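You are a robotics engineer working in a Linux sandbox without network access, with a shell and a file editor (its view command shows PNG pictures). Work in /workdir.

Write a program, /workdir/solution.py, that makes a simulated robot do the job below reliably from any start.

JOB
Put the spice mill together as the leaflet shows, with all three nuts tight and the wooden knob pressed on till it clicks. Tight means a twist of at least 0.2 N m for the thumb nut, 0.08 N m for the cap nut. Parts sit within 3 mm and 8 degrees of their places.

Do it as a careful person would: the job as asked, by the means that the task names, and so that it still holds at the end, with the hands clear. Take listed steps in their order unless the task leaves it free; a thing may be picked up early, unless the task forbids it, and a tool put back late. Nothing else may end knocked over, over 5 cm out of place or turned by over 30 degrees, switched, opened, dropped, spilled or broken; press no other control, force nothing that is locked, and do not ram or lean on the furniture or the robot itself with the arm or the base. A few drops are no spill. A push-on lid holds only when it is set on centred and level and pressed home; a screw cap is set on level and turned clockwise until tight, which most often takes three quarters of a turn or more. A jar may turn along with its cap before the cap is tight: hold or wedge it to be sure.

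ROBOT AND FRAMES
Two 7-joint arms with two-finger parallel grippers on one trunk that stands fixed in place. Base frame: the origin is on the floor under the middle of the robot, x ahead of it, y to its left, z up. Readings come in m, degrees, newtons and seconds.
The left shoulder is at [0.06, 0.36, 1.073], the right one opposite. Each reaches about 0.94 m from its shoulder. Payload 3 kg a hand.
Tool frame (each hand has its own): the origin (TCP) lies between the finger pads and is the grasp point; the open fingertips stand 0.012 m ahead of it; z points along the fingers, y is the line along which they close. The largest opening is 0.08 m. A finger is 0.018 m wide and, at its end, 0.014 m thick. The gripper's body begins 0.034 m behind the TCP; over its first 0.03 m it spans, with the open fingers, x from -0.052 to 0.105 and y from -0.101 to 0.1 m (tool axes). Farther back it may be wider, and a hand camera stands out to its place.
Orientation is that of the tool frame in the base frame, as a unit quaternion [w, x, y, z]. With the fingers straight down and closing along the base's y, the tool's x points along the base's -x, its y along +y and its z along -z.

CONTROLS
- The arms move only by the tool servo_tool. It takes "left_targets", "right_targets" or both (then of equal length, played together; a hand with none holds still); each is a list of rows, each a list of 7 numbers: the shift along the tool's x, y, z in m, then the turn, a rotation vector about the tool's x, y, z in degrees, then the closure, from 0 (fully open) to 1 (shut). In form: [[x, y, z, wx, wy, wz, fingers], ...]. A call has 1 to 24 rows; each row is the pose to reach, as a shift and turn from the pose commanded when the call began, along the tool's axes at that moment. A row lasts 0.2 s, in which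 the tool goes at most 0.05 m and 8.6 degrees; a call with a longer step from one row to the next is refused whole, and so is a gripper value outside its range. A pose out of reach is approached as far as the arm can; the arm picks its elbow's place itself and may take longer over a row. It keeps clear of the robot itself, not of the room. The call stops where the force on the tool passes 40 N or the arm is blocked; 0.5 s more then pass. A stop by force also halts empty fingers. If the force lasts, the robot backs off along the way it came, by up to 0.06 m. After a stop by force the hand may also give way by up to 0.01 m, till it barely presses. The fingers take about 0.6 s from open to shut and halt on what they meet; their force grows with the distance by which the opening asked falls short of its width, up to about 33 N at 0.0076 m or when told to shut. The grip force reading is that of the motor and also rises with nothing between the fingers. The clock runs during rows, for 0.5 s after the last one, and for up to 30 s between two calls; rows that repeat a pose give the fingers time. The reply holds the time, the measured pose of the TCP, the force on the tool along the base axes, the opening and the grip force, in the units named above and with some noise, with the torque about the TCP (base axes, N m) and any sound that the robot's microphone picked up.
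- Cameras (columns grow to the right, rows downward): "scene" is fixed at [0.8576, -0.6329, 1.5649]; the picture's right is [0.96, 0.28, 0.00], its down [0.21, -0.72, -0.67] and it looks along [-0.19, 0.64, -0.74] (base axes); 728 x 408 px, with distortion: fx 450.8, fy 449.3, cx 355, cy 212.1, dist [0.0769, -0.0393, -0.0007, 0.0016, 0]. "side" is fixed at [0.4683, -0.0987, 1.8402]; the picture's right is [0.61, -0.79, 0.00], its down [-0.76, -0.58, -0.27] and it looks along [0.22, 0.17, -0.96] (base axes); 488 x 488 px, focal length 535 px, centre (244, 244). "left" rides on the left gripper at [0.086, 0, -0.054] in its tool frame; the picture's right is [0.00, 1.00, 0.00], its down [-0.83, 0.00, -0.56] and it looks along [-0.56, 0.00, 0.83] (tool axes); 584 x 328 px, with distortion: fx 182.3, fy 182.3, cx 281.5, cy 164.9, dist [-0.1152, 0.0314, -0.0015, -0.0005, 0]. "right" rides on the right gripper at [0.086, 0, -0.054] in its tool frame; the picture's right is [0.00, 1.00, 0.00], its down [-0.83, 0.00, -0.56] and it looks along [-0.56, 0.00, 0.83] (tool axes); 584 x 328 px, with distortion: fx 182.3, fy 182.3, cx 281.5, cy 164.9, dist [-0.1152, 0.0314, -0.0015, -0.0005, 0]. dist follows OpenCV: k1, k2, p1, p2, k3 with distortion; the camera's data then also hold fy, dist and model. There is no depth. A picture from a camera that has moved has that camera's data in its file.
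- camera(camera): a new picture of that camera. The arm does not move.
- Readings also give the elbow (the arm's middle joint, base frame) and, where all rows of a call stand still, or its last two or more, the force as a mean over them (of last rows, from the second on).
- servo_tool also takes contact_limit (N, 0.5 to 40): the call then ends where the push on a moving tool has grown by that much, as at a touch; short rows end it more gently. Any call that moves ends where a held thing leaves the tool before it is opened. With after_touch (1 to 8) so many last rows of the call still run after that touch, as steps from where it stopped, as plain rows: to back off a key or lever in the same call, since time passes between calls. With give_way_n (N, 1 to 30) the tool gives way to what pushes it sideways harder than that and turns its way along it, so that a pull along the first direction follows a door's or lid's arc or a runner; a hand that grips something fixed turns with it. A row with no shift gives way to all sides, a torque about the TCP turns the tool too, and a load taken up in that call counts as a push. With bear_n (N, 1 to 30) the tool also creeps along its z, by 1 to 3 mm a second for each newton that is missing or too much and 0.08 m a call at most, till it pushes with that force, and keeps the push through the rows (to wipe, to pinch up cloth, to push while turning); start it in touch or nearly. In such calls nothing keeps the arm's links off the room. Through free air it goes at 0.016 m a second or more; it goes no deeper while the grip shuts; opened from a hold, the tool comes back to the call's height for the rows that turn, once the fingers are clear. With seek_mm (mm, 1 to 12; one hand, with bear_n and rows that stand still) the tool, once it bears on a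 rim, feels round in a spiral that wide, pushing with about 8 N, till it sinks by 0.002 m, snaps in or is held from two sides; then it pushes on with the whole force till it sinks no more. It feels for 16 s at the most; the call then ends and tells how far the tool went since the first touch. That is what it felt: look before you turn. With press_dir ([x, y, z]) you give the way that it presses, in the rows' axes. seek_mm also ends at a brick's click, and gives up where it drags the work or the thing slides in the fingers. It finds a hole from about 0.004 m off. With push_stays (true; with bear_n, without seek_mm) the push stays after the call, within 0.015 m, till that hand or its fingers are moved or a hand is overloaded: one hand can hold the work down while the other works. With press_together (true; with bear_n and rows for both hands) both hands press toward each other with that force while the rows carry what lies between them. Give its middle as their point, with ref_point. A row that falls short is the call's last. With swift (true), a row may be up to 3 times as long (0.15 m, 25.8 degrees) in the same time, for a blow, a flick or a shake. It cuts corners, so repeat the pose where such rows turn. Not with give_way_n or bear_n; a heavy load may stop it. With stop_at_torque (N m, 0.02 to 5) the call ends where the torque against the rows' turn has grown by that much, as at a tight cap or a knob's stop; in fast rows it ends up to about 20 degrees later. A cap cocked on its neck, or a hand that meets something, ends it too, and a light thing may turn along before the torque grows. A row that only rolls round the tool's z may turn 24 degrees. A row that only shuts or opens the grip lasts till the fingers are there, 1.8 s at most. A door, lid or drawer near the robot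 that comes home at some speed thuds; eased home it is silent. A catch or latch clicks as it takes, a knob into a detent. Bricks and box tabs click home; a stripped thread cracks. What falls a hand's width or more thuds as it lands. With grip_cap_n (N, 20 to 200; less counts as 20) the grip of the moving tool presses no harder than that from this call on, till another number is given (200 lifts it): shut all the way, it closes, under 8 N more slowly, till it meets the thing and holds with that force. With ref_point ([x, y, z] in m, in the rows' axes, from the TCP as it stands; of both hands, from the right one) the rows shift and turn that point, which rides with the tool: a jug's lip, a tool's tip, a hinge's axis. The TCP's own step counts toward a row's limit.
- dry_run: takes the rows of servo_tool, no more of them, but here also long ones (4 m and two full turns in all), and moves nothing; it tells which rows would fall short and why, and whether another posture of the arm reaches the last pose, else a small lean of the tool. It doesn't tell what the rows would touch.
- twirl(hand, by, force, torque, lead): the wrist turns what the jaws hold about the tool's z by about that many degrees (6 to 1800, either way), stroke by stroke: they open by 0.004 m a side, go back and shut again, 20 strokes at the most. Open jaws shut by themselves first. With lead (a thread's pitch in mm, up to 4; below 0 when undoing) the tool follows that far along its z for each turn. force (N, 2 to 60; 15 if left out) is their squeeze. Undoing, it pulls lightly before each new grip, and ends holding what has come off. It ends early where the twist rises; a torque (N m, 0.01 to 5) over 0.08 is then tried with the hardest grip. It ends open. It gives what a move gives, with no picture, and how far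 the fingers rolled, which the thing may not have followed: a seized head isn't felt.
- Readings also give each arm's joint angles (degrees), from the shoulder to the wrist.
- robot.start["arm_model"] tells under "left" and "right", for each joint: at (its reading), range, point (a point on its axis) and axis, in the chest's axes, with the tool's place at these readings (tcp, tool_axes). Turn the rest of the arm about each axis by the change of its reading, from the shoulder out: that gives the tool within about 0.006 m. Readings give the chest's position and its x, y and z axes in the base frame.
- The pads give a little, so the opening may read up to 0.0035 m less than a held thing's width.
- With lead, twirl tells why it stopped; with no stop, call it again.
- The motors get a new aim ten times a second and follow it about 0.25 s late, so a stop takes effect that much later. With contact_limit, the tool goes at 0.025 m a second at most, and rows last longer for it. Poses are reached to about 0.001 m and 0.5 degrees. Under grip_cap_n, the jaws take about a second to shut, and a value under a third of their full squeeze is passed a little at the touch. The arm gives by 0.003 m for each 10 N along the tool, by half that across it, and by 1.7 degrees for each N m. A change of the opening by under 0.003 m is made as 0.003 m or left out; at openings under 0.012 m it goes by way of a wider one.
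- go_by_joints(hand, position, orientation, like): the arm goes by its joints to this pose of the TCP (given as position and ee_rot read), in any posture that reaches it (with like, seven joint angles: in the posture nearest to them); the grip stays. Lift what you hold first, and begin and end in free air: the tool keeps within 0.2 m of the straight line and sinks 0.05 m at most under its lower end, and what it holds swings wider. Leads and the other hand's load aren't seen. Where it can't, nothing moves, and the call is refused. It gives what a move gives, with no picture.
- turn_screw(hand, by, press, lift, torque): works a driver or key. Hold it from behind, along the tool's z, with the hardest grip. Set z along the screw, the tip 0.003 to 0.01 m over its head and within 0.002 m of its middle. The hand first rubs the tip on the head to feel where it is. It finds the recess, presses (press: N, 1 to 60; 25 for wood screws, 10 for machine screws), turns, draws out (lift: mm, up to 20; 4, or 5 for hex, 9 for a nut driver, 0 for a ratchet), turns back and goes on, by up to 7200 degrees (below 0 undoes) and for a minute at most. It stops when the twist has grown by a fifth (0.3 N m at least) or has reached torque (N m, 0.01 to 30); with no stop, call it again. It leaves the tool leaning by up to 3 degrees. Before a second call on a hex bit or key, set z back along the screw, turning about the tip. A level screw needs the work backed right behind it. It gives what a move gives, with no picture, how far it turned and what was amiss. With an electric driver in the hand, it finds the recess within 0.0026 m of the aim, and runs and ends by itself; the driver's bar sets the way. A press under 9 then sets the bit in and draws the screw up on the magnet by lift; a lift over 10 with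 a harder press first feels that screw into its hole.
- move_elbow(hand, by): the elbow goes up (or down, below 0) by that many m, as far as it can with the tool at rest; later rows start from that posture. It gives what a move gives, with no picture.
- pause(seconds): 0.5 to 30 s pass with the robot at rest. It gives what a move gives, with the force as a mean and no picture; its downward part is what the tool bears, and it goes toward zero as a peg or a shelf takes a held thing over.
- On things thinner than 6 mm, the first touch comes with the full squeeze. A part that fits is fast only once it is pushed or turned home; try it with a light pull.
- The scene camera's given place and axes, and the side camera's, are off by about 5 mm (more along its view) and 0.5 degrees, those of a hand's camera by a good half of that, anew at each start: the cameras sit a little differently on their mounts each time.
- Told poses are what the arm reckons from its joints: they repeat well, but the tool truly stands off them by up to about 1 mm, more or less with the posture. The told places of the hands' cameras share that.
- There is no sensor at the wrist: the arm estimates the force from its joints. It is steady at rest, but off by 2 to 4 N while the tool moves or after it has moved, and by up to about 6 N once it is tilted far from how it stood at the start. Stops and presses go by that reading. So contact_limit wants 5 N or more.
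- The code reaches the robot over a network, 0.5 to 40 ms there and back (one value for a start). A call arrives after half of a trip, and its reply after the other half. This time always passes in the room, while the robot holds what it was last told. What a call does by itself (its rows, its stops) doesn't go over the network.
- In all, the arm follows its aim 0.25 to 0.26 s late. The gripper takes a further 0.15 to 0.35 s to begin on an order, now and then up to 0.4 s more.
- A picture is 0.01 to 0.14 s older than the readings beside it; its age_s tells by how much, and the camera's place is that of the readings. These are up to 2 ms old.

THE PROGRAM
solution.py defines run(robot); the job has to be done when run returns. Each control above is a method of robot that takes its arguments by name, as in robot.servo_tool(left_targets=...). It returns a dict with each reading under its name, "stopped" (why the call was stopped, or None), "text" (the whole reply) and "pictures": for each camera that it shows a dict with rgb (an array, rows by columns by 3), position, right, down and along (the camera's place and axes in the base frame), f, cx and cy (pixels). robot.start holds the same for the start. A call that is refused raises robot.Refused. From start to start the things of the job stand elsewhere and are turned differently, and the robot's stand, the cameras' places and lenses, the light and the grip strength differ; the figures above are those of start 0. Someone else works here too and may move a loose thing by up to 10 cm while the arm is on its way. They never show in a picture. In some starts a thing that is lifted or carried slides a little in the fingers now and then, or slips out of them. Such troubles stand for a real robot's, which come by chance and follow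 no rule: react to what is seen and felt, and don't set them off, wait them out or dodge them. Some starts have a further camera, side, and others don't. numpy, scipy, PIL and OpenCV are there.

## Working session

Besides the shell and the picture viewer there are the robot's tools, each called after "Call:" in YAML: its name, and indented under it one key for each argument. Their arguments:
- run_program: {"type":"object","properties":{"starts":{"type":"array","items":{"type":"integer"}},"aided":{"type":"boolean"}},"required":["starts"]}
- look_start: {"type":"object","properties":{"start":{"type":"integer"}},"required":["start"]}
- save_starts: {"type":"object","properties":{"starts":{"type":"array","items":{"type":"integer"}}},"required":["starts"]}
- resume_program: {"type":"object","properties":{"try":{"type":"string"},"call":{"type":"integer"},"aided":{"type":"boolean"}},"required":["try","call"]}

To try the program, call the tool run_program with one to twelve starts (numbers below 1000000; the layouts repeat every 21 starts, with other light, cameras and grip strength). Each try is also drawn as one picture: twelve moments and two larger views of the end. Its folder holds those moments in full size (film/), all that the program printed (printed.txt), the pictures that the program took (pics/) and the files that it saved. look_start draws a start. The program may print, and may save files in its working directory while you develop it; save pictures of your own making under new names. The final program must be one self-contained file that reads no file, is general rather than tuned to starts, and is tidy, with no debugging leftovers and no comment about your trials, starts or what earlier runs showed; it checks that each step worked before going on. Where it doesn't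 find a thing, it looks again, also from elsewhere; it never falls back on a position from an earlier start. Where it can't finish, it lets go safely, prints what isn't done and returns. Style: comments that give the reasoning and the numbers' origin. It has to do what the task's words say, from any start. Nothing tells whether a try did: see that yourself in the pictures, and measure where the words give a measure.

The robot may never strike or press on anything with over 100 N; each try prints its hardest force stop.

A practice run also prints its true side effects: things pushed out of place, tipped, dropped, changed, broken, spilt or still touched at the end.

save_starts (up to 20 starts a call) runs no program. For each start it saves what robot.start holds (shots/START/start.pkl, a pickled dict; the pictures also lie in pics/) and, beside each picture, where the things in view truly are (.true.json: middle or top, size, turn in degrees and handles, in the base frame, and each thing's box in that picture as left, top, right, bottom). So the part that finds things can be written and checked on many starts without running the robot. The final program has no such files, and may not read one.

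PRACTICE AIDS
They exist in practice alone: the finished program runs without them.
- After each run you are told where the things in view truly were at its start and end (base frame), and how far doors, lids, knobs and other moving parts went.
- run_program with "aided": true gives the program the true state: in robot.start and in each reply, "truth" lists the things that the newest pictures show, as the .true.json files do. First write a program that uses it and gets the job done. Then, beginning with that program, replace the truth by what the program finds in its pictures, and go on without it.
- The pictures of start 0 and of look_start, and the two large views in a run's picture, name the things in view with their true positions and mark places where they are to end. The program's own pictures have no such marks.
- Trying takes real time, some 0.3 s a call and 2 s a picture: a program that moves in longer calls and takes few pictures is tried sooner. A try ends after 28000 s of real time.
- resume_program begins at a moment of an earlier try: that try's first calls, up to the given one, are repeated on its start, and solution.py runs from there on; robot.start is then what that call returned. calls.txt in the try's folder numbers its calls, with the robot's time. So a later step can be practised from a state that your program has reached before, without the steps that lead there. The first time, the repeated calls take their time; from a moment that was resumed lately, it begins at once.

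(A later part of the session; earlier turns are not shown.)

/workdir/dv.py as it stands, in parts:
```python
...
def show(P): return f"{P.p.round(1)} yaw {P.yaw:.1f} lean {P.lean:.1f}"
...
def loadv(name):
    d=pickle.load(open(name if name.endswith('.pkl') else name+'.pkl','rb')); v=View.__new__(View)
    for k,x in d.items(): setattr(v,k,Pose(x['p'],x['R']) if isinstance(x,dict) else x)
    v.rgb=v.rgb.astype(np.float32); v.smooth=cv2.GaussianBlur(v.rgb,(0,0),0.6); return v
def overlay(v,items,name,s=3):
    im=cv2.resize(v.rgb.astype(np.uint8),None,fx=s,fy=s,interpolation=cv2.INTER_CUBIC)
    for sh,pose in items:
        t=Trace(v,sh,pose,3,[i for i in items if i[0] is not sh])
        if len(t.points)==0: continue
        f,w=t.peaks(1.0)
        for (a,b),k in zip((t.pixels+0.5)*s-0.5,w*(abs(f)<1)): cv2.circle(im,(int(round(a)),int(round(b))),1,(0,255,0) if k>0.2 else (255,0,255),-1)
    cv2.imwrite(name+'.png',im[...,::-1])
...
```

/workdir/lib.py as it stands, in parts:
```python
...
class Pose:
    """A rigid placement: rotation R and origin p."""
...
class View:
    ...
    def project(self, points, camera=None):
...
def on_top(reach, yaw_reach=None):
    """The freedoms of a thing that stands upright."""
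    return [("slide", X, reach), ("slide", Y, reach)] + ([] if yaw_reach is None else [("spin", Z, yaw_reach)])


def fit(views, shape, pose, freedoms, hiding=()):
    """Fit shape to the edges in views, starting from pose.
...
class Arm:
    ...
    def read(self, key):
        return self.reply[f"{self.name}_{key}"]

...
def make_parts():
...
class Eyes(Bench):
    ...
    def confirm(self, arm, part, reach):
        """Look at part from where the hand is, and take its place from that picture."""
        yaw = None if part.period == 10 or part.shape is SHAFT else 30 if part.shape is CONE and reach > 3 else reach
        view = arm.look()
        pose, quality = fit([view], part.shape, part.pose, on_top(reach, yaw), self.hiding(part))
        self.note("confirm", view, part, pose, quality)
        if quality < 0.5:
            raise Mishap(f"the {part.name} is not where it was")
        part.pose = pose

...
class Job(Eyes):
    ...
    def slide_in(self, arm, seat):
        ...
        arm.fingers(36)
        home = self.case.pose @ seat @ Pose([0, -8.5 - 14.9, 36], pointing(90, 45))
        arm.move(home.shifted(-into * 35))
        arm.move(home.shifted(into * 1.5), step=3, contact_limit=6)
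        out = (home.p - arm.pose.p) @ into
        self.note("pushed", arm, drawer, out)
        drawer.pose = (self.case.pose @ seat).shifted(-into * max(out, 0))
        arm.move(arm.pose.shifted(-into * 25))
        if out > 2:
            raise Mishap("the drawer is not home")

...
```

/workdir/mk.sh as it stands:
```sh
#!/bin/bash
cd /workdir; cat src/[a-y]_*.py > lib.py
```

View /workdir/tmp/o.png

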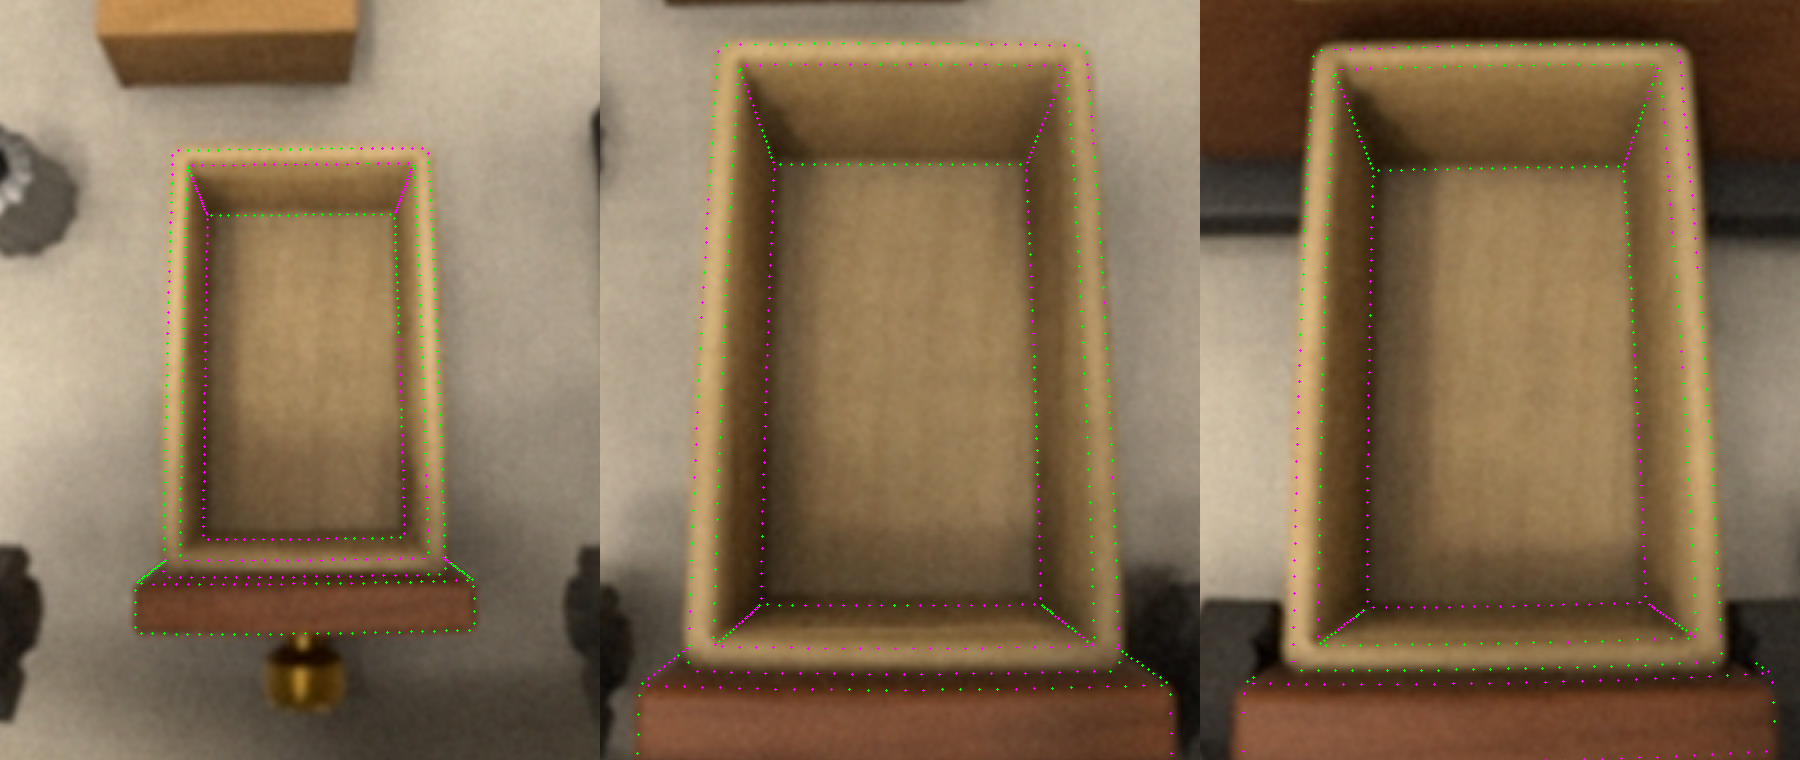

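```bash
cd /workdir && sed -i 's/        if out > 2:/        if out > 3.5:/' src/i_job.py && sed -i 's/        if quality < 0.5:/        if quality < 0.4:/' src/h_eyes.py && ./mk.sh; cat lib.py dv.py y1.py > solution.py
```

```text
(no output)
```

Call:
run_program:
  starts: [9,11]
  aided: true

```text
start 9: the program ran to its end; ended at 752 s after 633 calls; force stops 0; side effects: mill nut1 is still touched; picture: runs/022_start9/film.png
truly, at the start (base frame, m): mill case middle [0.755, 0.069, 0.82], turned -78.0 degrees; spice drawer middle [0.715, 0.216, 0.761], turned -81.0 degrees; mill shaft middle [0.827, 0.252, 0.813], turned -81.0 degrees; cone burr middle [0.758, 0.294, 0.752], turned -63.0 degrees; ring burr middle [0.599, 0.306, 0.75], turned -68.0 degrees; brass hopper middle [0.873, 0.372, 0.761], turned -53.0 degrees; iron bridge middle [0.826, -0.152, 0.745], turned -89.0 degrees; bronze bush middle [0.641, -0.026, 0.75], turned -105.0 degrees; spacer ring middle [0.756, -0.172, 0.746], turned -95.0 degrees; crank arm middle [0.676, -0.133, 0.753], turned -114.0 degrees; thumb nut middle [0.768, -0.232, 0.748], turned -91.0 degrees; thumb nut middle [0.803, -0.341, 0.748], turned -78.0 degrees; cap nut middle [0.878, -0.292, 0.751], turned -114.0 degrees; wooden knob middle [0.578, -0.151, 0.757], turned -100.0 degrees; shaft holder middle [0.827, 0.252, 0.753], turned -81.0 degrees
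truly, at the end (base frame, m): mill case middle [0.771, 0.077, 0.82], turned -60.0 degrees; spice drawer middle [0.751, 0.064, 0.775], turned -60.0 degrees; mill shaft middle [0.772, 0.076, 0.866], turned -97.0 degrees; cone burr middle [0.772, 0.076, 0.836], turned -98.0 degrees; ring burr middle [0.772, 0.077, 0.834], turned -60.0 degrees; brass hopper middle [0.772, 0.077, 0.858], turned -22.0 degrees; iron bridge middle [0.772, 0.076, 0.885], turned -60.0 degrees; bronze bush middle [0.772, 0.076, 0.89], turned -107.0 degrees; spacer ring middle [0.756, -0.172, 0.746], turned -95.0 degrees; crank arm middle [0.676, -0.133, 0.753], turned -114.0 degrees; thumb nut middle [0.746, 0.12, 0.898], turned -107.0 degrees; thumb nut middle [0.764, 0.021, 0.917], turned -59.0 degrees; cap nut middle [0.878, -0.292, 0.751], turned -114.0 degrees; wooden knob middle [0.578, -0.151, 0.757], turned -100.0 degrees; mill leaflet middle [1.002, 0.069, 0.873], turned -88.0 degrees; shaft holder middle [0.827, 0.252, 0.753], turned -81.0 degrees
 -17
  turn -55 -1915 t=670 p=[745.4 121.3 910.8] F=[-4.1  6.6 -2.2] Mz=0.00 w=25.7 g=23.4  
    truth thumb nut [748. 120. 892.] tilt 0 | in case [-4.92e+01 -1.00e-01  1.52e+02] -135
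    truth second thumb nut [ 803. -341.  740.] tilt 0 | in case [ 380.6 -175.5    0. ] -17
  turn -55 -1970 t=679 p=[744.5 121.1 911.1] F=[-1.6  5.4  0.1] Mz=0.04 w=25.7 g=22.8  
    truth thumb nut [747. 120. 891.] tilt 0 | in case [-49.7  -0.2 151. ] 169
    truth second thumb nut [ 803. -341.  740.] tilt 0 | in case [ 377.5 -182.2    0. ] -18
  turn -55 -2025 t=690 p=[745.1 120.6 909.7] F=[-4.9  0.7 -0.6] Mz=0.00 w=26.0 g=22.6  
    truth thumb nut [747. 120. 891.] tilt 0 | in case [-49.7  -0.2 151. ] 114
    truth second thumb nut [ 803. -341.  740.] tilt 0 | in case [ 377.5 -182.2    0. ] -18
  turn -55 -2080 t=698 p=[744.9 120.5 909.9] F=[-2.4  7.6 -1.1] Mz=0.00 w=26.3 g=23.0  
    truth thumb nut [747. 120. 891.] tilt 0 | in case [-49.7  -0.2 151. ] 58
    truth second thumb nut [ 803. -341.  740.] tilt 0 | in case [ 377.5 -182.2    0. ] -18
  turn -55 -2136 t=708 p=[745.1 120.5 910.3] F=[-4.6  5.3 -0.7] Mz=0.00 w=26.1 g=22.9  
    truth thumb nut [747. 120. 891.] tilt 0 | in case [-49.7  -0.2 151. ] 6
    truth second thumb nut [ 803. -341.  740.] tilt 0 | in case [ 377.5 -182.2    0. ] -18
  turn -55 -2191 t=718 p=[745.4 120.2 910.4] F=[-2.8  6.2 -0.4] Mz=-0.09 w=25.7 g=22.8  
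    truth thumb nut [746. 120. 891.] tilt 0 | in case [-49.7  -0.2 151. ] -46
    truth second thumb nut [ 803. -341.  740.] tilt 0 | in case [ 378.  -181.3    0. ] -18
    truth thumb nut [746. 120. 891.] tilt 0 | in case [-49.7  -0.2 151. ] -47
    truth second thumb nut [ 803. -341.  740.] tilt 0 | in case [ 378.  -181.3    0. ] -18
   dumped thumb nut t 729.4
plan second thumb nut at [ 803. -341.  740.] yaw -78.0 lean 0.0: right cost 0.8 tilt 35 wind -8->11 goal [765.8  20.9 889.1] yaw -58.8 lean 0.0 t=729 J=[  19   48   22   77  -40   26 -146]
  #64 confirm second thumb nut moved [ 0. -0.] 0.0 q 0.80
  #65 confirm second thumb nut moved [ 0.1 -0.9] 0.0 q 0.68
  #66 confirm second thumb nut moved [-0.2 -0.1] 0.0 q 0.85
  #67 sight second thumb nut moved [ 0.2 -0.5  0. ] 0.0 q 0.80 | case [ 3.4 -1.7 -1.7] 0.9 q 0.25 w=26.0
MISHAP the case is not where it was ['t=752 p=[764.6  20.1 927.5] F=[ 0.4  0.8 -1.5] Mz=-0.01 w=26.0 g=22.5  ']
    truth thumb nut [746. 120. 891.] tilt 0 | in case [-49.7  -0.2 151. ] -47
    truth second thumb nut [764.  21. 909.] tilt 0 | in case [ 45.  -34.1 169. ] 1

start 11: the program ran to its end; ended at 654 s after 635 calls; force stops 0; side effects: mill spacer is still touched; picture: runs/022_start11/film.png
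truly, at the start (base frame, m): mill case middle [0.795, 0.034, 0.82], turned -101.0 degrees; spice drawer middle [0.677, 0.175, 0.761], turned -91.0 degrees; mill shaft middle [0.856, 0.184, 0.813], turned -81.0 degrees; cone burr middle [0.648, 0.342, 0.752], turned -113.0 degrees; ring burr middle [0.771, 0.251, 0.75], turned -78.0 degrees; brass hopper middle [0.899, 0.317, 0.761], turned -88.0 degrees; iron bridge middle [0.837, -0.158, 0.745], turned -109.0 degrees; bronze bush middle [0.711, -0.089, 0.75], turned -93.0 degrees; spacer ring middle [0.666, -0.156, 0.746], turned -117.0 degrees; crank arm middle [0.628, -0.062, 0.753], turned -111.0 degrees; thumb nut middle [0.764, -0.213, 0.748], turned -101.0 degrees; thumb nut middle [0.845, -0.332, 0.748], turned -89.0 degrees; cap nut middle [0.763, -0.284, 0.751], turned -60.0 degrees; wooden knob middle [0.677, -0.229, 0.757], turned -95.0 degrees; shaft holder middle [0.856, 0.184, 0.753], turned -81.0 degrees
truly, at the end (base frame, m): mill case middle [0.791, 0.037, 0.82], turned -96.0 degrees; spice drawer middle [0.675, 0.095, 0.761], turned -96.0 degrees; mill shaft middle [0.791, 0.036, 0.866], turned -33.0 degrees; cone burr middle [0.791, 0.036, 0.836], turned -152.0 degrees; ring burr middle [0.791, 0.036, 0.834], turned -96.0 degrees; brass hopper middle [0.791, 0.036, 0.858], turned -76.0 degrees; iron bridge middle [0.791, 0.036, 0.885], turned -96.0 degrees; bronze bush middle [0.791, 0.035, 0.89], turned -112.0 degrees; spacer ring middle [0.797, 0.034, 0.947], turned -111.0 degrees; crank arm middle [0.628, -0.062, 0.753], turned -111.0 degrees; thumb nut middle [0.796, 0.086, 0.902], turned -63.0 degrees; thumb nut middle [0.845, -0.332, 0.748], turned -89.0 degrees; cap nut middle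 [0.763, -0.284, 0.751], turned -60.0 degrees; wooden knob middle [0.677, -0.229, 0.757], turned -95.0 degrees; mill leaflet middle [1.012, 0.045, 0.873], turned -88.0 degrees; shaft holder middle [0.856, 0.184, 0.753], turned -81.0 degrees
['t=618 p=[ 845.7 -332.8  807.1] F=[ 2.  -2.2 -1. ] Mz=0.28 w=42.6 g=0.1  ']
    truth thumb nut [796.  86. 895.] tilt 0 | in case [-4.93e+01 -1.00e-01  1.55e+02] 33
    truth second thumb nut [ 845. -332.  740.] tilt 0 | in case [361.3  92.3   0. ] 7
plan second thumb nut at [ 845. -332.  740.] yaw -89.0 lean 0.0: right cost 1.2 tilt 35 wind -9->-10 goal [788.7 -14.3 891. ] yaw -90.5 lean 0.0 t=620 J=[   0   50    0   90  -38    8 -135]
  #64 confirm second thumb nut moved [0. 0.] 0.0 q 0.00
MISHAP the second thumb nut is not where it was ['t=623 p=[ 844.7 -331.7  807.1] F=[ 1.2 -1.7 -0.7] Mz=0.14 w=42.6 g=0.1  ']
    truth thumb nut [796.  86. 895.] tilt 0 | in case [-4.93e+01 -1.00e-01  1.55e+02] 33
    truth second thumb nut [ 845. -332.  740.] tilt 0 | in case [361.3  92.3   0. ] 7
plan second thumb nut at [ 845. -332.  740.] yaw -89.0 lean 0.0: right cost 1.2 tilt 35 wind -9->-10 goal [788.7 -14.3 891. ] yaw -90.5 lean 0.0 t=625 J=[  -2   49    2   90  -39    8 -136]
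  #66 confirm second thumb nut moved [0. 0.] 0.0 q 0.00
MISHAP the second thumb nut is not where it was ['t=628 p=[ 844.8 -332.6  807. ] F=[ 1.6 -2.  -0.5] Mz=0.39 w=42.6 g=0.1  ']
    truth thumb nut [796.  86. 895.] tilt 0 | in case [-4.93e+01 -1.00e-01  1.55e+02] 33
    truth second thumb nut [ 845. -332.  740.] tilt 0 | in case [361.3  92.3   0. ] 7
plan second thumb nut at [ 845. -332.  740.] yaw -89.0 lean 0.0: right cost 1.2 tilt 35 wind -9->-10 goal [788.7 -14.3 891. ] yaw -90.5 lean 0.0 t=630 J=[  -1   49    0   90  -40    8 -134]
  #68 confirm second thumb nut moved [0. 0.] 0.0 q 0.00
MISHAP the second thumb nut is not where it was ['t=633 p=[ 845.1 -331.8  807.6] F=[ 1.3 -2.2 -1.2] Mz=0.11 w=42.6 g=0.3  ']
    truth thumb nut [796.  86. 895.] tilt 0 | in case [-4.93e+01 -1.00e-01  1.55e+02] 33
    truth second thumb nut [ 845. -332.  740.] tilt 0 | in case [361.3  92.3   0. ] 7
plan spacer at [ 666. -156.  740.] yaw -117.0 lean 0.0: right cost 0.2 tilt 35 wind 13->20 goal [797.7  34.9 901. ] yaw -110.5 lean 0.0 t=635 J=[  -1   49    1   90  -41    8 -133]
  #70 confirm spacer moved [2.6 0.9] 0.0 q 0.89
  #71 confirm spacer moved [-0.   0.2] 0.0 q 0.96
  #72 confirm spacer moved [-0.2 -0.1] 0.0 q 0.93
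  #73 sight spacer moved [-0.1  0.1  0. ] 0.0 q 0.92 | case [-1.   4.3 -2.2] 0.1 q 0.44 w=26.6
MISHAP the case is not where it was ['t=654 p=[798.6  34.5 957.7] F=[ 0.3 -1.6  0.1] Mz=0.38 w=26.6 g=29.0  ']
    truth spacer [797.  34. 941.] tilt 0 | in case [  2.4   6.3 201. ] -15
```

```bash
cd /workdir && grep -v "truth second" runs/022_start9/printed.txt | cut -c1-190 | head -150
```

```text
mount right [3.69 1.81 3.45] [0.02 0.06 0.49] [756.5  68.6 737.8] yaw -79.1 lean 0.0 0.89
mount left [ 0.36 -2.73  3.22] [-0.07 -0.06  0.02] [755.5  70.2 739.6] yaw -78.2 lean 0.0 0.9
[] {'name': 'mill leaflet', 'centre': [1.002, 0.069, 0.873], 'size': [0.42, 0.193, 0.265], 'yaw': -88.0, 'tilt': 0, 'foot_top_z': [0.74, 1.005]}
plan drawer at [687.3 211.6 740. ] yaw -81.0 lean 0.0: left cost 2.2 tilt 45 wind 9->12 goal [690.8  56.7 753.6] yaw -78.2 lean 0.0 t=38 J=[  31   30  -17  117  -44  -16 -136]
  #4 confirm drawer moved [-2.8 -0.7] 0.2 q 0.58
  #5 confirm drawer moved [ 0.3 -0.4] -0.2 q 0.60
  #6 confirm drawer moved [2.3 0.5] 0.4 q 0.58
  #7 sight drawer moved [ 0.5 -0.5  0. ] 0.8 q 0.57 | case [ 1.  -0.8  0.6] -0.0 q 0.90 w=59.7
  slide t=61 p=[630.6  44.3 785.2] F=[-0.5  0.7  0.1] Mz=-0.24 w=59.7 g=22.8   drawer True 0 0
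  slid t=65 p=[686.8  55.6 784.3] F=[-1.5 -1.   0.8] Mz=-0.12 w=59.7 g=23.3   drawer [  0.04 -14.3   -0.25]
  pushed t=74 p=[681.   52.3 789.8] F=[-1.6  1.   1. ] Mz=-0.35 w=35.7 g=0.0  the force on the tool changed by as much as was a  drawer 1.97
    truth drawer [704.6  59.2 754. ] tilt 0 | in case [ -0.9 -51.3  14. ] 0
   dumped drawer t 74.5
plan shaft at [827. 252. 747.] yaw -81.0 lean 0.0: left cost 0.3 tilt 35 wind -1->2 goal [756.5  69.5 800.7] yaw -78.2 lean 0.0 t=74 J=[  78   62  -48  115    6   -5 -117]
  #12 confirm shaft moved [ 0.1 -0.3] 0.0 q 0.74
  #13 confirm shaft moved [0.5 0.1] 0.0 q 0.69
  #14 confirm shaft moved [-0.1 -0.3] 0.0 q 0.83
  #15 sight shaft moved [ 0.2 -0.2  0. ] 0.0 q 0.62 | case [-0.9  0.   0.7] -0.0 q 0.86 w=9.2
  insert t=95 p=[755.7  69.8 900.3] F=[-0.5 -1.   1.8] Mz=-0.10 w=9.2 g=23.3  the force on the tool changed by as much as was a  shaft -1.16 [0. 0. 0.] 0
    truth shaft [755.  70. 800.] tilt 0 | in case [-1.   0.2 60. ] 0
   dumped shaft t 99.2
plan cone at [758. 294. 740.] yaw -63.0 lean 0.0: left cost 2.9 tilt 42 wind 17->2 goal [755.5  69.5 825. ] yaw -78.3 lean 0.0 t=99 J=[  43   35  -22  102  -14   15 -138]
  #18 confirm cone moved [-0.1 -0.9] -0.9 q 0.83
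  #19 confirm cone moved [0.1 0.8] 2.7 q 0.79
  #20 confirm cone moved [ 0.4 -0.5] -6.4 q 0.61
  #21 sight cone moved [ 0.  -0.5  0. ] 0.0 q 0.79 | case [-0.3 -0.2 -0.2] 0.1 q 0.85 w=23.5
  insert t=126 p=[750.2  69.4 850.2] F=[1.3 2.7 4.9] Mz=-0.24 w=23.5 g=22.6   cone -0.95 [0. 0. 0.] 0
    truth cone [755.  70. 824.] tilt 0 | in case [-1.   0.2 84. ] 4
   dumped cone t 129.7
plan ring at [599. 306. 740.] yaw -68.0 lean 0.0: left cost 3.6 tilt 50 wind 22->12 goal [755.3  69.3 824.7] yaw -78.2 lean 0.0 t=130 J=[  51   43  -32  105  -20    1 -125]
  #24 confirm ring moved [-0.3 -1.2] 0.8 q 0.75
  #25 confirm ring moved [0.4 0.9] 3.5 q 0.70
  #26 confirm ring moved [ 0.4 -0.4] -4.2 q 0.70
  #27 sight ring moved [-0.5 -0.6  0. ] 0.0 q 0.72 | case [ 0.1  0.3 -0.8] 0.1 q 0.99 w=45.0
  insert t=159 p=[750.1  68.3 851.2] F=[-0.4  1.7  6.9] Mz=-0.31 w=44.9 g=22.7   ring 0.24 [0. 0. 0.] 0
    truth ring [756.  69. 824.] tilt 0 | in case [ 0.2  1.  84. ] 0
   dumped ring t 162.7
plan hopper at [873. 372. 740.] yaw -53.0 lean 0.0: left cost 0.9 tilt 43 wind -33->-18 goal [755.4  69.6 837. ] yaw -38.2 lean 0.0 t=163 J=[  68   54  -52  104  -15    3 -108]
  #30 confirm hopper moved [-0.2  0.6] 0.0 q 0.90
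  #31 confirm hopper moved [ 0.2 -0.1] 0.0 q 0.82
  #32 confirm hopper moved [ 0.2 -0.3] 0.0 q 0.69
  #33 sight hopper moved [ 1.7 -0.9  0. ] 0.0 q 0.60 | case [ 0.2  0.4 -1. ] -0.1 q 0.89 w=4.5
  insert t=191 p=[741.9  33.7 876. ] F=[-0.6  1.7  3.4] Mz=-0.24 w=4.5 g=23.4  the force on the tool changed by as much as was a  hopper 0.79 [0. 0. 0.] 0
    truth hopper [755.  71. 837.] tilt 0 | in case [-2.   0.4 97. ] 38
   dumped hopper t 194.8
plan bridge at [ 826. -152.  740.] yaw -89.0 lean 0.0: None
plan bridge at [ 826. -152.  740.] yaw -89.0 lean 0.0: right cost 4.0 tilt 0 wind -89->-9 goal [ 670. -320.  740.] yaw -9.0 lean 0.0 t=196 J=[ -44  -22   34  136   14   63 -199]
  #37 confirm bridge moved [ 0.9 -2.1] -0.9 q 0.95
  #38 confirm bridge moved [-0.   0.8] -0.0 q 0.96
  #39 confirm bridge moved [0.  0.2] -0.1 q 0.95
plan bridge at [ 670.6 -319.9  740. ] yaw -8.9 lean 0.0: right cost 7.4 tilt 20 wind -9->-78 goal [755.6  70.  879. ] yaw -78.2 lean 0.0 t=227 J=[ -32   46   38  104  -39   44 -144]
  #41 confirm bridge moved [ 0.2 -1.4] -0.2 q 0.90
  #42 confirm bridge moved [0.1 0.4] 0.1 q 0.91
  #43 confirm bridge moved [ 0.6 -0.3] 1.2 q 0.60
  #44 sight bridge moved [-0.1  0.8  0. ] 0.1 q 0.58 | case [-0.2 -0.6 -0.4] -0.7 q 0.73 w=25.9
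  insert t=250 p=[760.5  41.9 916.4] F=[ 2.3  0.8 -1.7] Mz=-0.05 w=25.9 g=23.4  the force on the tool changed by as much as was a  bridge 21.23 [0. 0. 0.] 0
  insert t=254 p=[761.6  42.3 916.3] F=[ 1.8 -0.6 -0.3] Mz=0.02 w=25.9 g=23.3  the force on the tool changed by as much as was a  bridge 21.13 [0.78 0.45 0.  ] 0
  insert t=259 p=[760.4  42.2 916.4] F=[ 0.7  0.1 -0.5] Mz=-0.29 w=25.9 g=22.7  the force on the tool changed by as much as was a  bridge 21.23 [0.  0.9 0. ] 0
  insert t=264 p=[760.2  42.2 916.5] F=[ 1.8 -0.1 -1.7] Mz=-0.11 w=25.9 g=22.8  the force on the tool changed by as much as was a  bridge 21.33 [-0.78  0.45  0.  ] 0
  insert t=269 p=[760.2  40.9 915.9] F=[ 2.9 -0.5 -2.8] Mz=0.08 w=25.9 g=23.0  the force on the tool changed by as much as was a  bridge 20.73 [-0.78 -0.45  0.  ] 0
  insert t=276 p=[761.   40.5 896.3] F=[ 2.4  0.5 -0.3] Mz=-0.09 w=25.9 g=23.4  the force on the tool changed by as much as was a  bridge 1.13 [-0.  -0.9  0. ] 0
    truth bridge [755.  70. 880.] tilt 0 | in case [ -1.    0.2 140. ] -1
   dumped bridge t 279.7
plan bush at [641. -26. 740.] yaw -105.0 lean 0.0: right cost 3.1 tilt 35 wind 15->11 goal [755.4  69.4 878.6] yaw -108.9 lean 0.0 t=280 J=[  9  60  33  53 -10  66 -72]
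  #52 confirm bush moved [ 0.6 -0.6] 0.0 q 0.95
  #53 confirm bush moved [-0.1 -0.9] 0.0 q 0.83
  #54 confirm bush moved [0.6 0.1] 0.0 q 0.88
  #55 sight bush moved [ 0.2 -0.1  0. ] 0.0 q 0.87 | case [ 1.2 -0.5 -0.3] 0.1 q 0.96 w=23.1
  insert t=308 p=[756.   69.1 906.5] F=[ 0.7  1.2 -1.2] Mz=-0.15 w=23.1 g=22.7  the force on the tool changed by as much as was a  bush 1.87 [0. 0. 0.] 0
    truth bush [755.  69. 880.] tilt 0 | in case [  0.   0. 140.] -31
   dumped bush t 311.8
plan thumb nut at [ 768. -232.  740.] yaw -91.0 lean 0.0: right cost 1.0 tilt 35 wind -1->11 goal [746.8 117.9 888.2] yaw -78.8 lean 0.0 t=312 J=[  13   47   25   80  -56   32 -123]
  #58 confirm thumb nut moved [-0.1 -0.2] 0.0 q 0.79
  #59 confirm thumb nut moved [ 0.2 -1.2] 0.0 q 0.73
  #60 confirm thumb nut moved [0. 0.] 0.0 q 0.89
  #61 sight thumb nut moved [ 0.6 -0.4  0. ] 0.0 q 0.91 | case [-0.4  1.1  0.9] -0.0 q 0.97 w=26.3
  insert t=338 p=[745.4 117.9 915. ] F=[ 0.1 -2.2  0. ] Mz=-0.11 w=26.3 g=22.7  the force on the tool changed by as much as was a  thumb nut 6.68 [0. 0. 0.] 0
stroke -40 15
    truth thumb nut [745. 119. 896.] tilt 0 | in case [-50.    0.4 156. ] 0
    truth crank [693.1 -94.6 740. ] tilt 0 | in case [148.2 -94.8   0. ] -36
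  turn -40 -40 t=340 p=[745.7 117.9 914.9] F=[-4.9 -4.4 -0.5] Mz=-0.03 w=26.3 g=22.5  
    truth thumb nut [745. 119. 896.] tilt 0 | in case [-50.    0.4 156. ] -40
  turn -55 -95 t=350 p=[746.2 117.7 915.7] F=[-5.1  1.8 -2.7] Mz=0.03 w=26.0 g=23.3  
    truth thumb nut [745. 119. 896.] tilt 0 | in case [-50.    0.4 156. ] -91
  turn -56 -151 t=359 p=[744.8 118.4 915.8] F=[-6.2 -0.8 -2.1] Mz=0.02 w=25.6 g=23.2  
    truth thumb nut [745. 119. 896.] tilt 0 | in case [-50.    0.4 156. ] -147
  turn -55 -206 t=369 p=[746.5 117.3 915.9] F=[-2.8 -0.1 -0.6] Mz=0.11 w=25.7 g=23.0  
    truth thumb nut [745. 119. 895.] tilt 0 | in case [-50.    0.4 155. ] 157
  turn -55 -261 t=377 p=[745.3 118.1 914.9] F=[-3.8 -1.3 -0.5] Mz=-0.05 w=26.0 g=23.0  
    truth thumb nut [745. 119. 895.] tilt 0 | in case [-50.    0.4 155. ] 101
  turn -55 -316 t=387 p=[745.3 118.  914.7] F=[-4.8 -2.8 -0.7] Mz=0.01 w=26.3 g=23.7  
    truth thumb nut [745. 119. 895.] tilt 0 | in case [-50.    0.4 155. ] 46
  turn -55 -371 t=396 p=[745.7 117.7 914.3] F=[-5.3 -0.6 -2.6] Mz=0.26 w=26.3 g=23.4  
    truth thumb nut [745. 119. 895.] tilt 0 | in case [-50.    0.4 155. ] -10
  turn -55 -426 t=406 p=[746.4 117.5 915.1] F=[-3.  -2.  -1.5] Mz=0.03 w=25.7 g=23.0  
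    truth thumb nut [745. 119. 895.] tilt 0 | in case [-50.    0.4 155. ] -58
  turn -55 -482 t=416 p=[745.4 117.8 914.2] F=[-1.2  1.4 -0.5] Mz=0.19 w=25.6 g=22.5  the torque grew by the amount asked; the commande 
    truth thumb nut [745. 119. 895.] tilt 0 | in case [-50.    0.4 155. ] -115
  turn -55 -537 t=426 p=[746.1 117.7 913.1] F=[-3.2 -1.8 -0.2] Mz=0.05 w=25.9 g=22.7  
    truth thumb nut [745. 119. 894.] tilt 0 | in case [-50.    0.4 154. ] -171
  turn -55 -592 t=434 p=[745.2 118.1 912.1] F=[-4.8 -1.1 -1. ] Mz=0.04 w=26.2 g=23.2  
    truth thumb nut [745. 119. 894.] tilt 0 | in case [-50.    0.4 154. ] 133
  turn -56 -647 t=442 p=[745.3 117.9 913.3] F=[-8.2 -2.2 -1.4] Mz=0.05 w=26.3 g=22.8  
    truth thumb nut [745. 119. 894.] tilt 0 | in case [-50.    0.4 154. ] 77
  turn -55 -703 t=452 p=[745.  118.2 913.1] F=[-4.9 -1.2 -0.4] Mz=0.10 w=26.3 g=23.6  
    truth thumb nut [744. 119. 894.] tilt 0 | in case [-50.2  -0.6 154. ] 22
  turn -55 -758 t=462 p=[746.1 117.6 913.2] F=[-5.   0.6 -0.4] Mz=-0.01 w=25.7 g=22.9  
    truth thumb nut [744. 119. 894.] tilt 0 | in case [-50.2  -0.6 154. ] -28
  turn -55 -813 t=471 p=[745.5 117.7 913.1] F=[-5.3 -1.7  0.8] Mz=-0.03 w=25.7 g=22.7  
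    truth thumb nut [744. 119. 894.] tilt 0 | in case [-50.2  -0.6 154. ] -84
  turn -56 -869 t=480 p=[745.2 118.  912.4] F=[-8.3 -2.5  0. ] Mz=-0.13 w=26.0 g=22.8  
    truth thumb nut [744. 119. 894.] tilt 0 | in case [-50.2  -0.6 154. ] -141
  turn -56 -924 t=490 p=[745.4 117.9 913. ] F=[-8.6 -1.1 -1.6] Mz=0.10 w=26.1 g=23.3  
    truth thumb nut [744. 119. 893.] tilt 0 | in case [-50.    0.4 153. ] 162
  turn -56 -980 t=500 p=[744.9 118.1 913. ] F=[-10.   -1.4   0.2] Mz=-0.05 w=26.3 g=23.1  
    truth thumb nut [744. 119. 893.] tilt 0 | in case [-50.    0.4 153. ] 106
  turn -55 -1035 t=509 p=[745.  118.4 911.4] F=[-8.2 -5.1 -0.5] Mz=0.20 w=26.2 g=23.4  
    truth thumb nut [744. 119. 893.] tilt 0 | in case [-49.    0.2 153. ] 54
  turn -55 -1090 t=519 p=[745.1 118.6 913. ] F=[-9.2 -0.9  0.9] Mz=0.09 w=25.7 g=22.9  
    truth thumb nut [744. 120. 893.] tilt 0 | in case [-50.    0.4 153. ] 3
  turn -55 -1146 t=529 p=[744.2 119.4 912.8] F=[-9.2 -2.4 -0.5] Mz=0.24 w=25.7 g=23.0  
    truth thumb nut [744. 120. 893.] tilt 0 | in case [-50.    0.4 153. ] -54
  turn -55 -1201 t=538 p=[745.7 119.7 911.7] F=[-7.8  4.  -2.7] Mz=-0.02 w=26.2 g=22.6  
    truth thumb nut [744. 121. 893.] tilt 0 | in case [-50.2  -0.6 153. ] -107
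  turn -55 -1256 t=549 p=[745.6 120.9 911.4] F=[-8.2  4.3 -1.2] Mz=-0.06 w=25.7 g=23.0  
    truth thumb nut [745. 121. 893.] tilt 0 | in case [-50.    0.4 153. ] -147
  turn -55 -1311 t=560 p=[745.5 122.1 911.1] F=[-9.2  6.8  0.3] Mz=-0.03 w=25.7 g=22.5  
    truth thumb nut [746. 122. 892.] tilt 0 | in case [-50.   -0.5 152. ] -174
  turn -55 -1366 t=570 p=[745.  123.4 911.8] F=[-7.9 10.4 -0.4] Mz=0.06 w=25.7 g=23.2  
    truth thumb nut [747. 123. 893.] tilt 0 | in case [-49.8   0.5 153. ] -174
  turn -55 -1421 t=580 p=[747.1 121.3 915.3] F=[-5.9 12.1  0.1] Mz=0.00 w=25.7 g=23.5  
    truth thumb nut [750. 120. 895.] tilt 1 | in case [-47.7   0.3 155. ] -145
  turn -55 -1476 t=590 p=[747.  122.2 916.9] F=[-8.3 13.9  0. ] Mz=-0.09 w=25.5 g=23.2  
    truth thumb nut [751. 120. 895.] tilt 2 | in case [-47.7  -0.5 155. ] -142
  turn -55 -1531 t=600 p=[747.  121.3 917.7] F=[-7.5 14.2  0.3] Mz=0.06 w=25.5 g=23.3  
    truth thumb nut [753. 119. 897.] tilt 3 | in case [-46.4   0.5 157. ] -142
  turn -55 -1586 t=610 p=[747.9 119.3 921.1] F=[-6.5 13.6  3. ] Mz=0.02 w=25.4 g=22.9  
    truth thumb nut [753. 117. 899.] tilt 4 | in case [-44.4   0.2 159. ] -172
  turn -55 -1641 t=620 p=[748.3 118.6 923.4] F=[-5.  16.   7.6] Mz=-0.03 w=25.5 g=22.7  
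    truth thumb nut [752. 118. 900.] tilt 4 | in case [-44.4   1.  161. ] -173
  turn -55 -1696 t=631 p=[746.3 121.2 921.6] F=[-1.6  1.1  5. ] Mz=-0.03 w=0.0 g=18.1  
    truth thumb nut [756. 118. 892.] tilt 0 | in case [-50.2  -0.4 152. ] 68
  turn -54 -1750 t=640 p=[741.1 124.1 911.9] F=[ 5.2  4.9 -1.1] Mz=0.29 w=25.3 g=23.0  
    truth thumb nut [749. 120. 892.] tilt 0 | in case [-50.1   0.3 152. ] 19
  turn -55 -1805 t=650 p=[744.9 121.3 911.3] F=[-0.2  8.7 -0.4] Mz=-0.06 w=25.9 g=22.6  
    truth thumb nut [748. 120. 892.] tilt 0 | in case [-49.7  -1.  152. ] -37
  turn -55 -1860 t=660 p=[744.5 121.7 911.7] F=[ 1.9  7.5 -2.1] Mz=-0.15 w=25.9 g=24.0  
    truth thumb nut [748. 120. 892.] tilt 0 | in case [-4.92e+01 -1.00e-01  1.52e+02] -80
  turn -55 -1915 t=670 p=[745.4 121.3 910.8] F=[-4.1  6.6 -2.2] Mz=0.00 w=25.7 g=23.4  
    truth thumb nut [748. 120. 892.] tilt 0 | in case [-4.92e+01 -1.00e-01  1.52e+02] -135
```

```bash
cd /workdir && grep -v "truth second" runs/022_start11/printed.txt | cut -c1-170 | awk '/turn -/{n++} n<4' | head -120; grep -A1 "turn -" runs/022_start11/printed.txt | tail -12| cut -c1-170
```

```text
mount right [ 1.71 -0.25  7.  ] [-0.22  0.16 -0.21] [797.3  34.8 740.1] yaw -100.5 lean 0.0 0.91
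mount left [-0.58 -2.02 -5.54] [-0.33 -0.18 -0.01] [795.9  34.3 738.3] yaw -100.7 lean 0.0 0.86
[] {'name': 'mill leaflet', 'centre': [1.012, 0.045, 0.873], 'size': [0.42, 0.193, 0.265], 'yaw': -88.0, 'tilt': 0, 'foot_top_z': [0.74, 1.005]}
plan drawer at [649.  175.5 740. ] yaw -91.0 lean 0.0: left cost 1.4 tilt 45 wind -1->-11 goal [731.   46.6 752.3] yaw -100.7 lean 0.0 t=39 J=[  18   36   -1  102  -62   
  #4 confirm drawer moved [ 0.3 -0.6] 0.2 q 0.56
  #5 confirm drawer moved [-0.8  0.2] -0.3 q 0.56
MISHAP the fingers met something on their way to the drawer ["t=47 p=[644.  174.  777.7] F=[-0.9  3.1  1.8] Mz=-0.07 w=74.9 g=0.0  {'left hand out of reach, approached as
    truth drawer [648.  174.5 740. ] tilt 0 | in case [-109.9 -171.1    0. ] 10
plan drawer at [648.  174.5 740. ] yaw -91.0 lean 0.0: left cost 1.4 tilt 45 wind -1->-11 goal [731.   46.6 752.3] yaw -100.7 lean 0.0 t=55 J=[  15  -20  -21  137   -8   
  #7 confirm drawer moved [ 0.6 -0.2] 0.1 q 0.59
  #8 confirm drawer moved [-2.3  0.2] -0.2 q 0.56
MISHAP the fingers met something on their way to the drawer ["t=64 p=[643.1 173.9 773.6] F=[0.8 4.3 2.1] Mz=-0.24 w=74.9 g=0.1  {'left hand out of reach, approached as fa
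    truth drawer [647.  175.5 740. ] tilt 0 | in case [-110.7 -172.3    0. ] 10
plan drawer at [647.  175.5 740. ] yaw -91.0 lean 0.0: left cost 1.4 tilt 45 wind -1->-11 goal [731.   46.6 752.3] yaw -100.7 lean 0.0 t=71 J=[  17  -20  -23  137   -8   
  #10 confirm drawer moved [ 1.3 -0.2] 0.4 q 0.53
  #11 confirm drawer moved [-2.   0.2] -0.3 q 0.58
  #12 confirm drawer moved [ 1.6 -0.5] 0.5 q 0.59
MISHAP the left arm was held up on its way ['t=87 p=[650.4  61.7 857.1] F=[-1.   3.1  2.3] Mz=-0.09 w=0.0 g=22.3  the held thing left the tool; the commanded pose  ']
    truth drawer [647.2  97.9 740. ] tilt 0 | in case [ -34.5 -157.3    0. ] 5
plan shaft at [856. 184. 747.] yaw -81.0 lean 0.0: left cost 0.9 tilt 35 wind -31->9 goal [795.9  34.3 798.8] yaw -40.7 lean 0.0 t=89 J=[  66   37  -43  126  -14  -18 -13
  #14 confirm shaft moved [ 1.2 -0.5] 0.0 q 0.67
  #15 confirm shaft moved [-0.4  1.4] 0.0 q 0.65
  #16 confirm shaft moved [-0.1 -1. ] 0.0 q 0.66
  #17 sight shaft moved [ 0.4 -0.4  0. ] 0.0 q 0.66 | case [-0.1 -0.1  1.1] 0.0 q 0.84 w=9.0
  insert t=108 p=[796.1  34.  900.4] F=[0.5 2.2 4.6] Mz=0.01 w=9.0 g=29.0   shaft 0.27 [0. 0. 0.] 0
    truth shaft [795.  34. 800.] tilt 0 | in case [ 0.  0. 60.] 61
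   dumped shaft t 112.2
plan cone at [648. 342. 740.] yaw -113.0 lean 0.0: left cost 2.8 tilt 42 wind 32->-16 goal [795.8  34.2 823.3] yaw -160.7 lean 0.0 t=112 J=[  17   43   11   81  -49   35 
  #20 confirm cone moved [0.2 0.4] 0.9 q 0.81
  #21 confirm cone moved [ 0.2 -0.1] -1.2 q 0.77
  #22 confirm cone moved [ 0.1 -0. ] -3.0 q 0.63
  #23 sight cone moved [0.6 0.3 0. ] 0.0 q 0.63 | case [-0.2  0.2  0.1] 0.1 q 0.85 w=23.0
  insert t=144 p=[790.3  36.3 850.8] F=[0.6 2.8 2.6] Mz=-0.22 w=23.0 g=29.2  the force on the tool changed by as much as was a  cone 1.58 [0. 0. 0.] 0
    truth cone [795.  34. 824.] tilt 0 | in case [ 0.  0. 84.] -57
   dumped cone t 147.3
plan ring at [771. 251. 740.] yaw -78.0 lean 0.0: left cost 3.1 tilt 50 wind 12->-11 goal [795.6  34.4 823.4] yaw -100.6 lean 0.0 t=147 J=[  14   47    7   88  -59    7 -
  #26 confirm ring moved [0.  0.3] 4.7 q 0.64
plan ring at [771.  251.3 740. ] yaw -73.3 lean 0.0: left cost 3.2 tilt 50 wind 17->-11 goal [795.6  34.4 823.4] yaw -100.6 lean 0.0 t=153 J=[  19   45  -14   96 -123   1
  #28 confirm ring moved [ 0.1 -0.1] -11.0 q 0.63
plan ring at [771.1 251.2 740. ] yaw -84.2 lean 0.0: left cost 3.0 tilt 50 wind 6->-11 goal [795.6  34.4 823.4] yaw -100.6 lean 0.0 t=155 J=[  21   45  -16   97 -112   13
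  #30 confirm ring moved [-0.  -0.1] 0.5 q 0.63
  #31 confirm ring moved [0.3 0.2] 4.2 q 0.61
  #32 confirm ring moved [ 0.3 -0.1] 0.7 q 0.63
  #33 sight ring moved [-0.5  0.4  0. ] 0.0 q 0.67 | case [ 0.2  0.1 -0.9] -0.3 q 0.99 w=44.8
  insert t=181 p=[789.5  35.2 850.5] F=[-1.   3.7  1.3] Mz=-0.18 w=44.8 g=29.6  the force on the tool changed by as much as was a  ring 1.46 [0. 0. 0.] 0
    truth ring [795.  34. 824.] tilt 0 | in case [ 0.  0. 84.] 0
   dumped ring t 185.0
plan hopper at [899. 317. 740.] yaw -88.0 lean 0.0: left cost 0.7 tilt 43 wind 12->19 goal [795.7  34.5 835.5] yaw -80.9 lean 0.0 t=185 J=[ 31  48 -17  84 -79  -1 -86]
  #36 confirm hopper moved [0.5 1. ] 0.0 q 0.81
  #37 confirm hopper moved [-0.3 -0.6] 0.0 q 0.84
  #38 confirm hopper moved [-0.1 -0.1] 0.0 q 0.80
  #39 sight hopper moved [2.4 2.3 0. ] 0.0 q 0.66 | case [-0.2  0.7  0.2] 0.0 q 0.90 w=4.5
  insert t=214 p=[781.2  70.5 876.1] F=[-0.3  5.1  7.9] Mz=-0.28 w=4.5 g=29.4   hopper 1.1 [0. 0. 0.] 0
    truth hopper [796.  34. 837.] tilt 0 | in case [-0.2  1.  97. ] 22
   dumped hopper t 219.3
plan bridge at [ 837. -158.  740.] yaw -109.0 lean 0.0: right cost 8.9 tilt 20 wind -109->-101 goal [795.5  35.2 878.7] yaw -100.8 lean 0.0 t=67 J=[ -42  -22   32  137   
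  #42 confirm bridge moved [2. 0.] -0.1 q 1.00
  #43 confirm bridge moved [0.4 0.8] 0.0 q 0.87
  #44 confirm bridge moved [-0.4 -0.2] 0.0 q 0.92
  #45 sight bridge moved [ 0.4 -0.6  0. ] 0.6 q 0.90 | case [ 1.8 -0.1 -0.2] 0.3 q 0.74 w=25.6
  insert t=251 p=[791.4   8.4 897. ] F=[0.1 0.5 0.3] Mz=0.18 w=25.6 g=28.8  the force on the tool changed by as much as was a  bridge 1.8 [0. 0. 0.] 0
    truth bridge [796.  35. 880.] tilt 0 | in case [ -1.2   0.8 140. ] 0
   dumped bridge t 254.9
plan bush at [711. -89. 740.] yaw -93.0 lean 0.0: right cost 3.4 tilt 35 wind 17->-11 goal [797.4  35.1 878.5] yaw -120.6 lean 0.0 t=255 J=[  9  57  26  58  -6  57 -54]
  #48 confirm bush moved [2.2 0.9] 0.0 q 0.92
  #49 confirm bush moved [-0.2 -0.6] 0.0 q 0.91
  #50 confirm bush moved [0.4 0.1] 0.0 q 0.91
  #51 sight bush moved [-0.4  0.4  0. ] 0.0 q 0.85 | case [ 0.1 -0.7  1.2] -0.0 q 0.97 w=22.7
  insert t=280 p=[796.5  34.7 906.1] F=[ 1.7 -2.1  3.7] Mz=0.23 w=22.7 g=28.7   bush 0.33 [0. 0. 0.] 0
    truth bush [795.  35. 880.] tilt 0 | in case [ -1.   -0.2 140. ] -19
   dumped bush t 284.5
plan thumb nut at [ 764. -213.  740.] yaw -101.0 lean 0.0: right cost 2.1 tilt 35 wind -31->-1 goal [806.6  83.6 889.7] yaw -70.6 lean 0.0 t=284 J=[  19   51   18   68  -
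  #54 confirm thumb nut moved [1.8 1.2] 0.0 q 0.81
  #55 confirm thumb nut moved [ 0.  -0.4] 0.0 q 0.77
  #56 confirm thumb nut moved [-0.4  0.2] 0.0 q 0.77
  #57 sight thumb nut moved [0.8 0.5 0. ] 0.0 q 0.96 | case [0.3 0.4 1.3] 0.1 q 0.97 w=25.9
  insert t=308 p=[806.   83.2 914.8] F=[ 2.1 -1.5 -0.8] Mz=0.31 w=25.9 g=29.0  the force on the tool changed by as much as was a  thumb nut 5.54 [0. 0. 0.] 0
stroke -15 5
    truth thumb nut [804.  83. 896.] tilt 0 | in case [-49.8  -0.5 156. ] 29
    truth crank [643.1 -22.8 740. ] tilt 0 | in case [  84.7 -138.3    0. ] -10
  turn -15 -15 t=309 p=[805.9  82.9 914.8] F=[ 0.4 -4.8 -0.2] Mz=0.19 w=25.9 g=29.1  
    truth thumb nut [804.  83. 896.] tilt 0 | in case [-49.8  -0.5 156. ] 14
  turn -20 -35 t=314 p=[805.7  82.9 915. ] F=[ 0.7 -0.7 -1. ] Mz=0.08 w=26.2 g=29.0  
    truth thumb nut [804.  83. 896.] tilt 0 | in case [-49.8  -0.5 156. ] -6
  turn -20 -56 t=320 p=[806.   83.2 914.7] F=[ 1.5  0.2 -0.7] Mz=0.14 w=25.9 g=28.9  
    truth thumb nut [804.  83. 896.] tilt 0 | in case [-49.8   0.4 156. ] -26
--
  turn -20 -736 t=571 p=[805.2  83.7 913.8] F=[ 2.4  9.4 -0.7] Mz=0.05 w=25.6 g=28.9  
    truth thumb nut [797.  86. 895.] tilt 0 | in case [-5.04e+01 -1.00e-01  1.55e+02] 7
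--
  turn -20 -757 t=579 p=[804.8  84.2 913. ] F=[-3.9  3.7  2.5] Mz=0.14 w=25.3 g=29.7  
    truth thumb nut [797.  86. 895.] tilt 0 | in case [-49.4  -0.  155. ] 1
--
  turn -20 -776 t=587 p=[805.2  83.8 914.2] F=[-0.7  7.5 -1.1] Mz=0.22 w=25.6 g=28.5  
    truth thumb nut [796.  86. 895.] tilt 0 | in case [-4.93e+01 -1.00e-01  1.55e+02] 2
--
  turn -20 -796 t=594 p=[805.   83.9 912.6] F=[-3.9  5.1  3. ] Mz=0.04 w=25.3 g=29.1  
    truth thumb nut [796.  86. 895.] tilt 0 | in case [-4.93e+01 -1.00e-01  1.55e+02] -1
```

```bash
cd /workdir && cat > ov.py <<'E'
import sys
exec(open('lib.py').read()+open('dv.py').read())
parts=make_parts(); ims=[]; half=int(sys.argv[1]); S=int(sys.argv[2])
for f in sys.argv[3:]:
    v=loadv(f); p=parts[v.meta[0]]; P=Pose(*v.meta[1:3]); P,q=fit([v],p.shape,P,on_top(2,1)); print(f,show(P),q)
    c=v.project(P((p.shape.low+p.shape.high)/2))*S; col=[]
    for items in ([],[(p.shape,P)]):
        overlay(v,items,'tmp/o',S); im=cv2.imread('tmp/o.png'); h=half*S
        im=cv2.copyMakeBorder(im,h,h,h,h,0); x,y=int(c[0])+h,int(c[1])+h; col.append(im[y-h:y+h,x-h:x+h])
    ims.append(np.vstack(col))
cv2.imwrite('tmp/o.png',np.hstack(ims))
E
python ov.py 45 4 runs/022_start9/v024* runs/022_start11/v026* runs/022_start11/v032* runs/022_start9/v018* runs/022_start9/v020*
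```

```text
runs/022_start9/v024_confirm_ring.pkl [598.7 304.8 740. ] yaw -67.2 lean 0.0 0.7524946928024292
runs/022_start11/v026_confirm_ring.pkl [771.  251.3 740. ] yaw -73.3 lean 0.0 0.6400547623634338
runs/022_start11/v032_confirm_ring.pkl [771.7 251.1 740. ] yaw -78.9 lean 0.0 0.6273987293243408
runs/022_start9/v018_confirm_cone.pkl [757.9 293.  740. ] yaw -65.0 lean 0.0 0.8296998143196106
runs/022_start9/v020_confirm_cone.pkl [758.5 293.4 740. ] yaw -68.1 lean 0.0 0.6163476705551147
```

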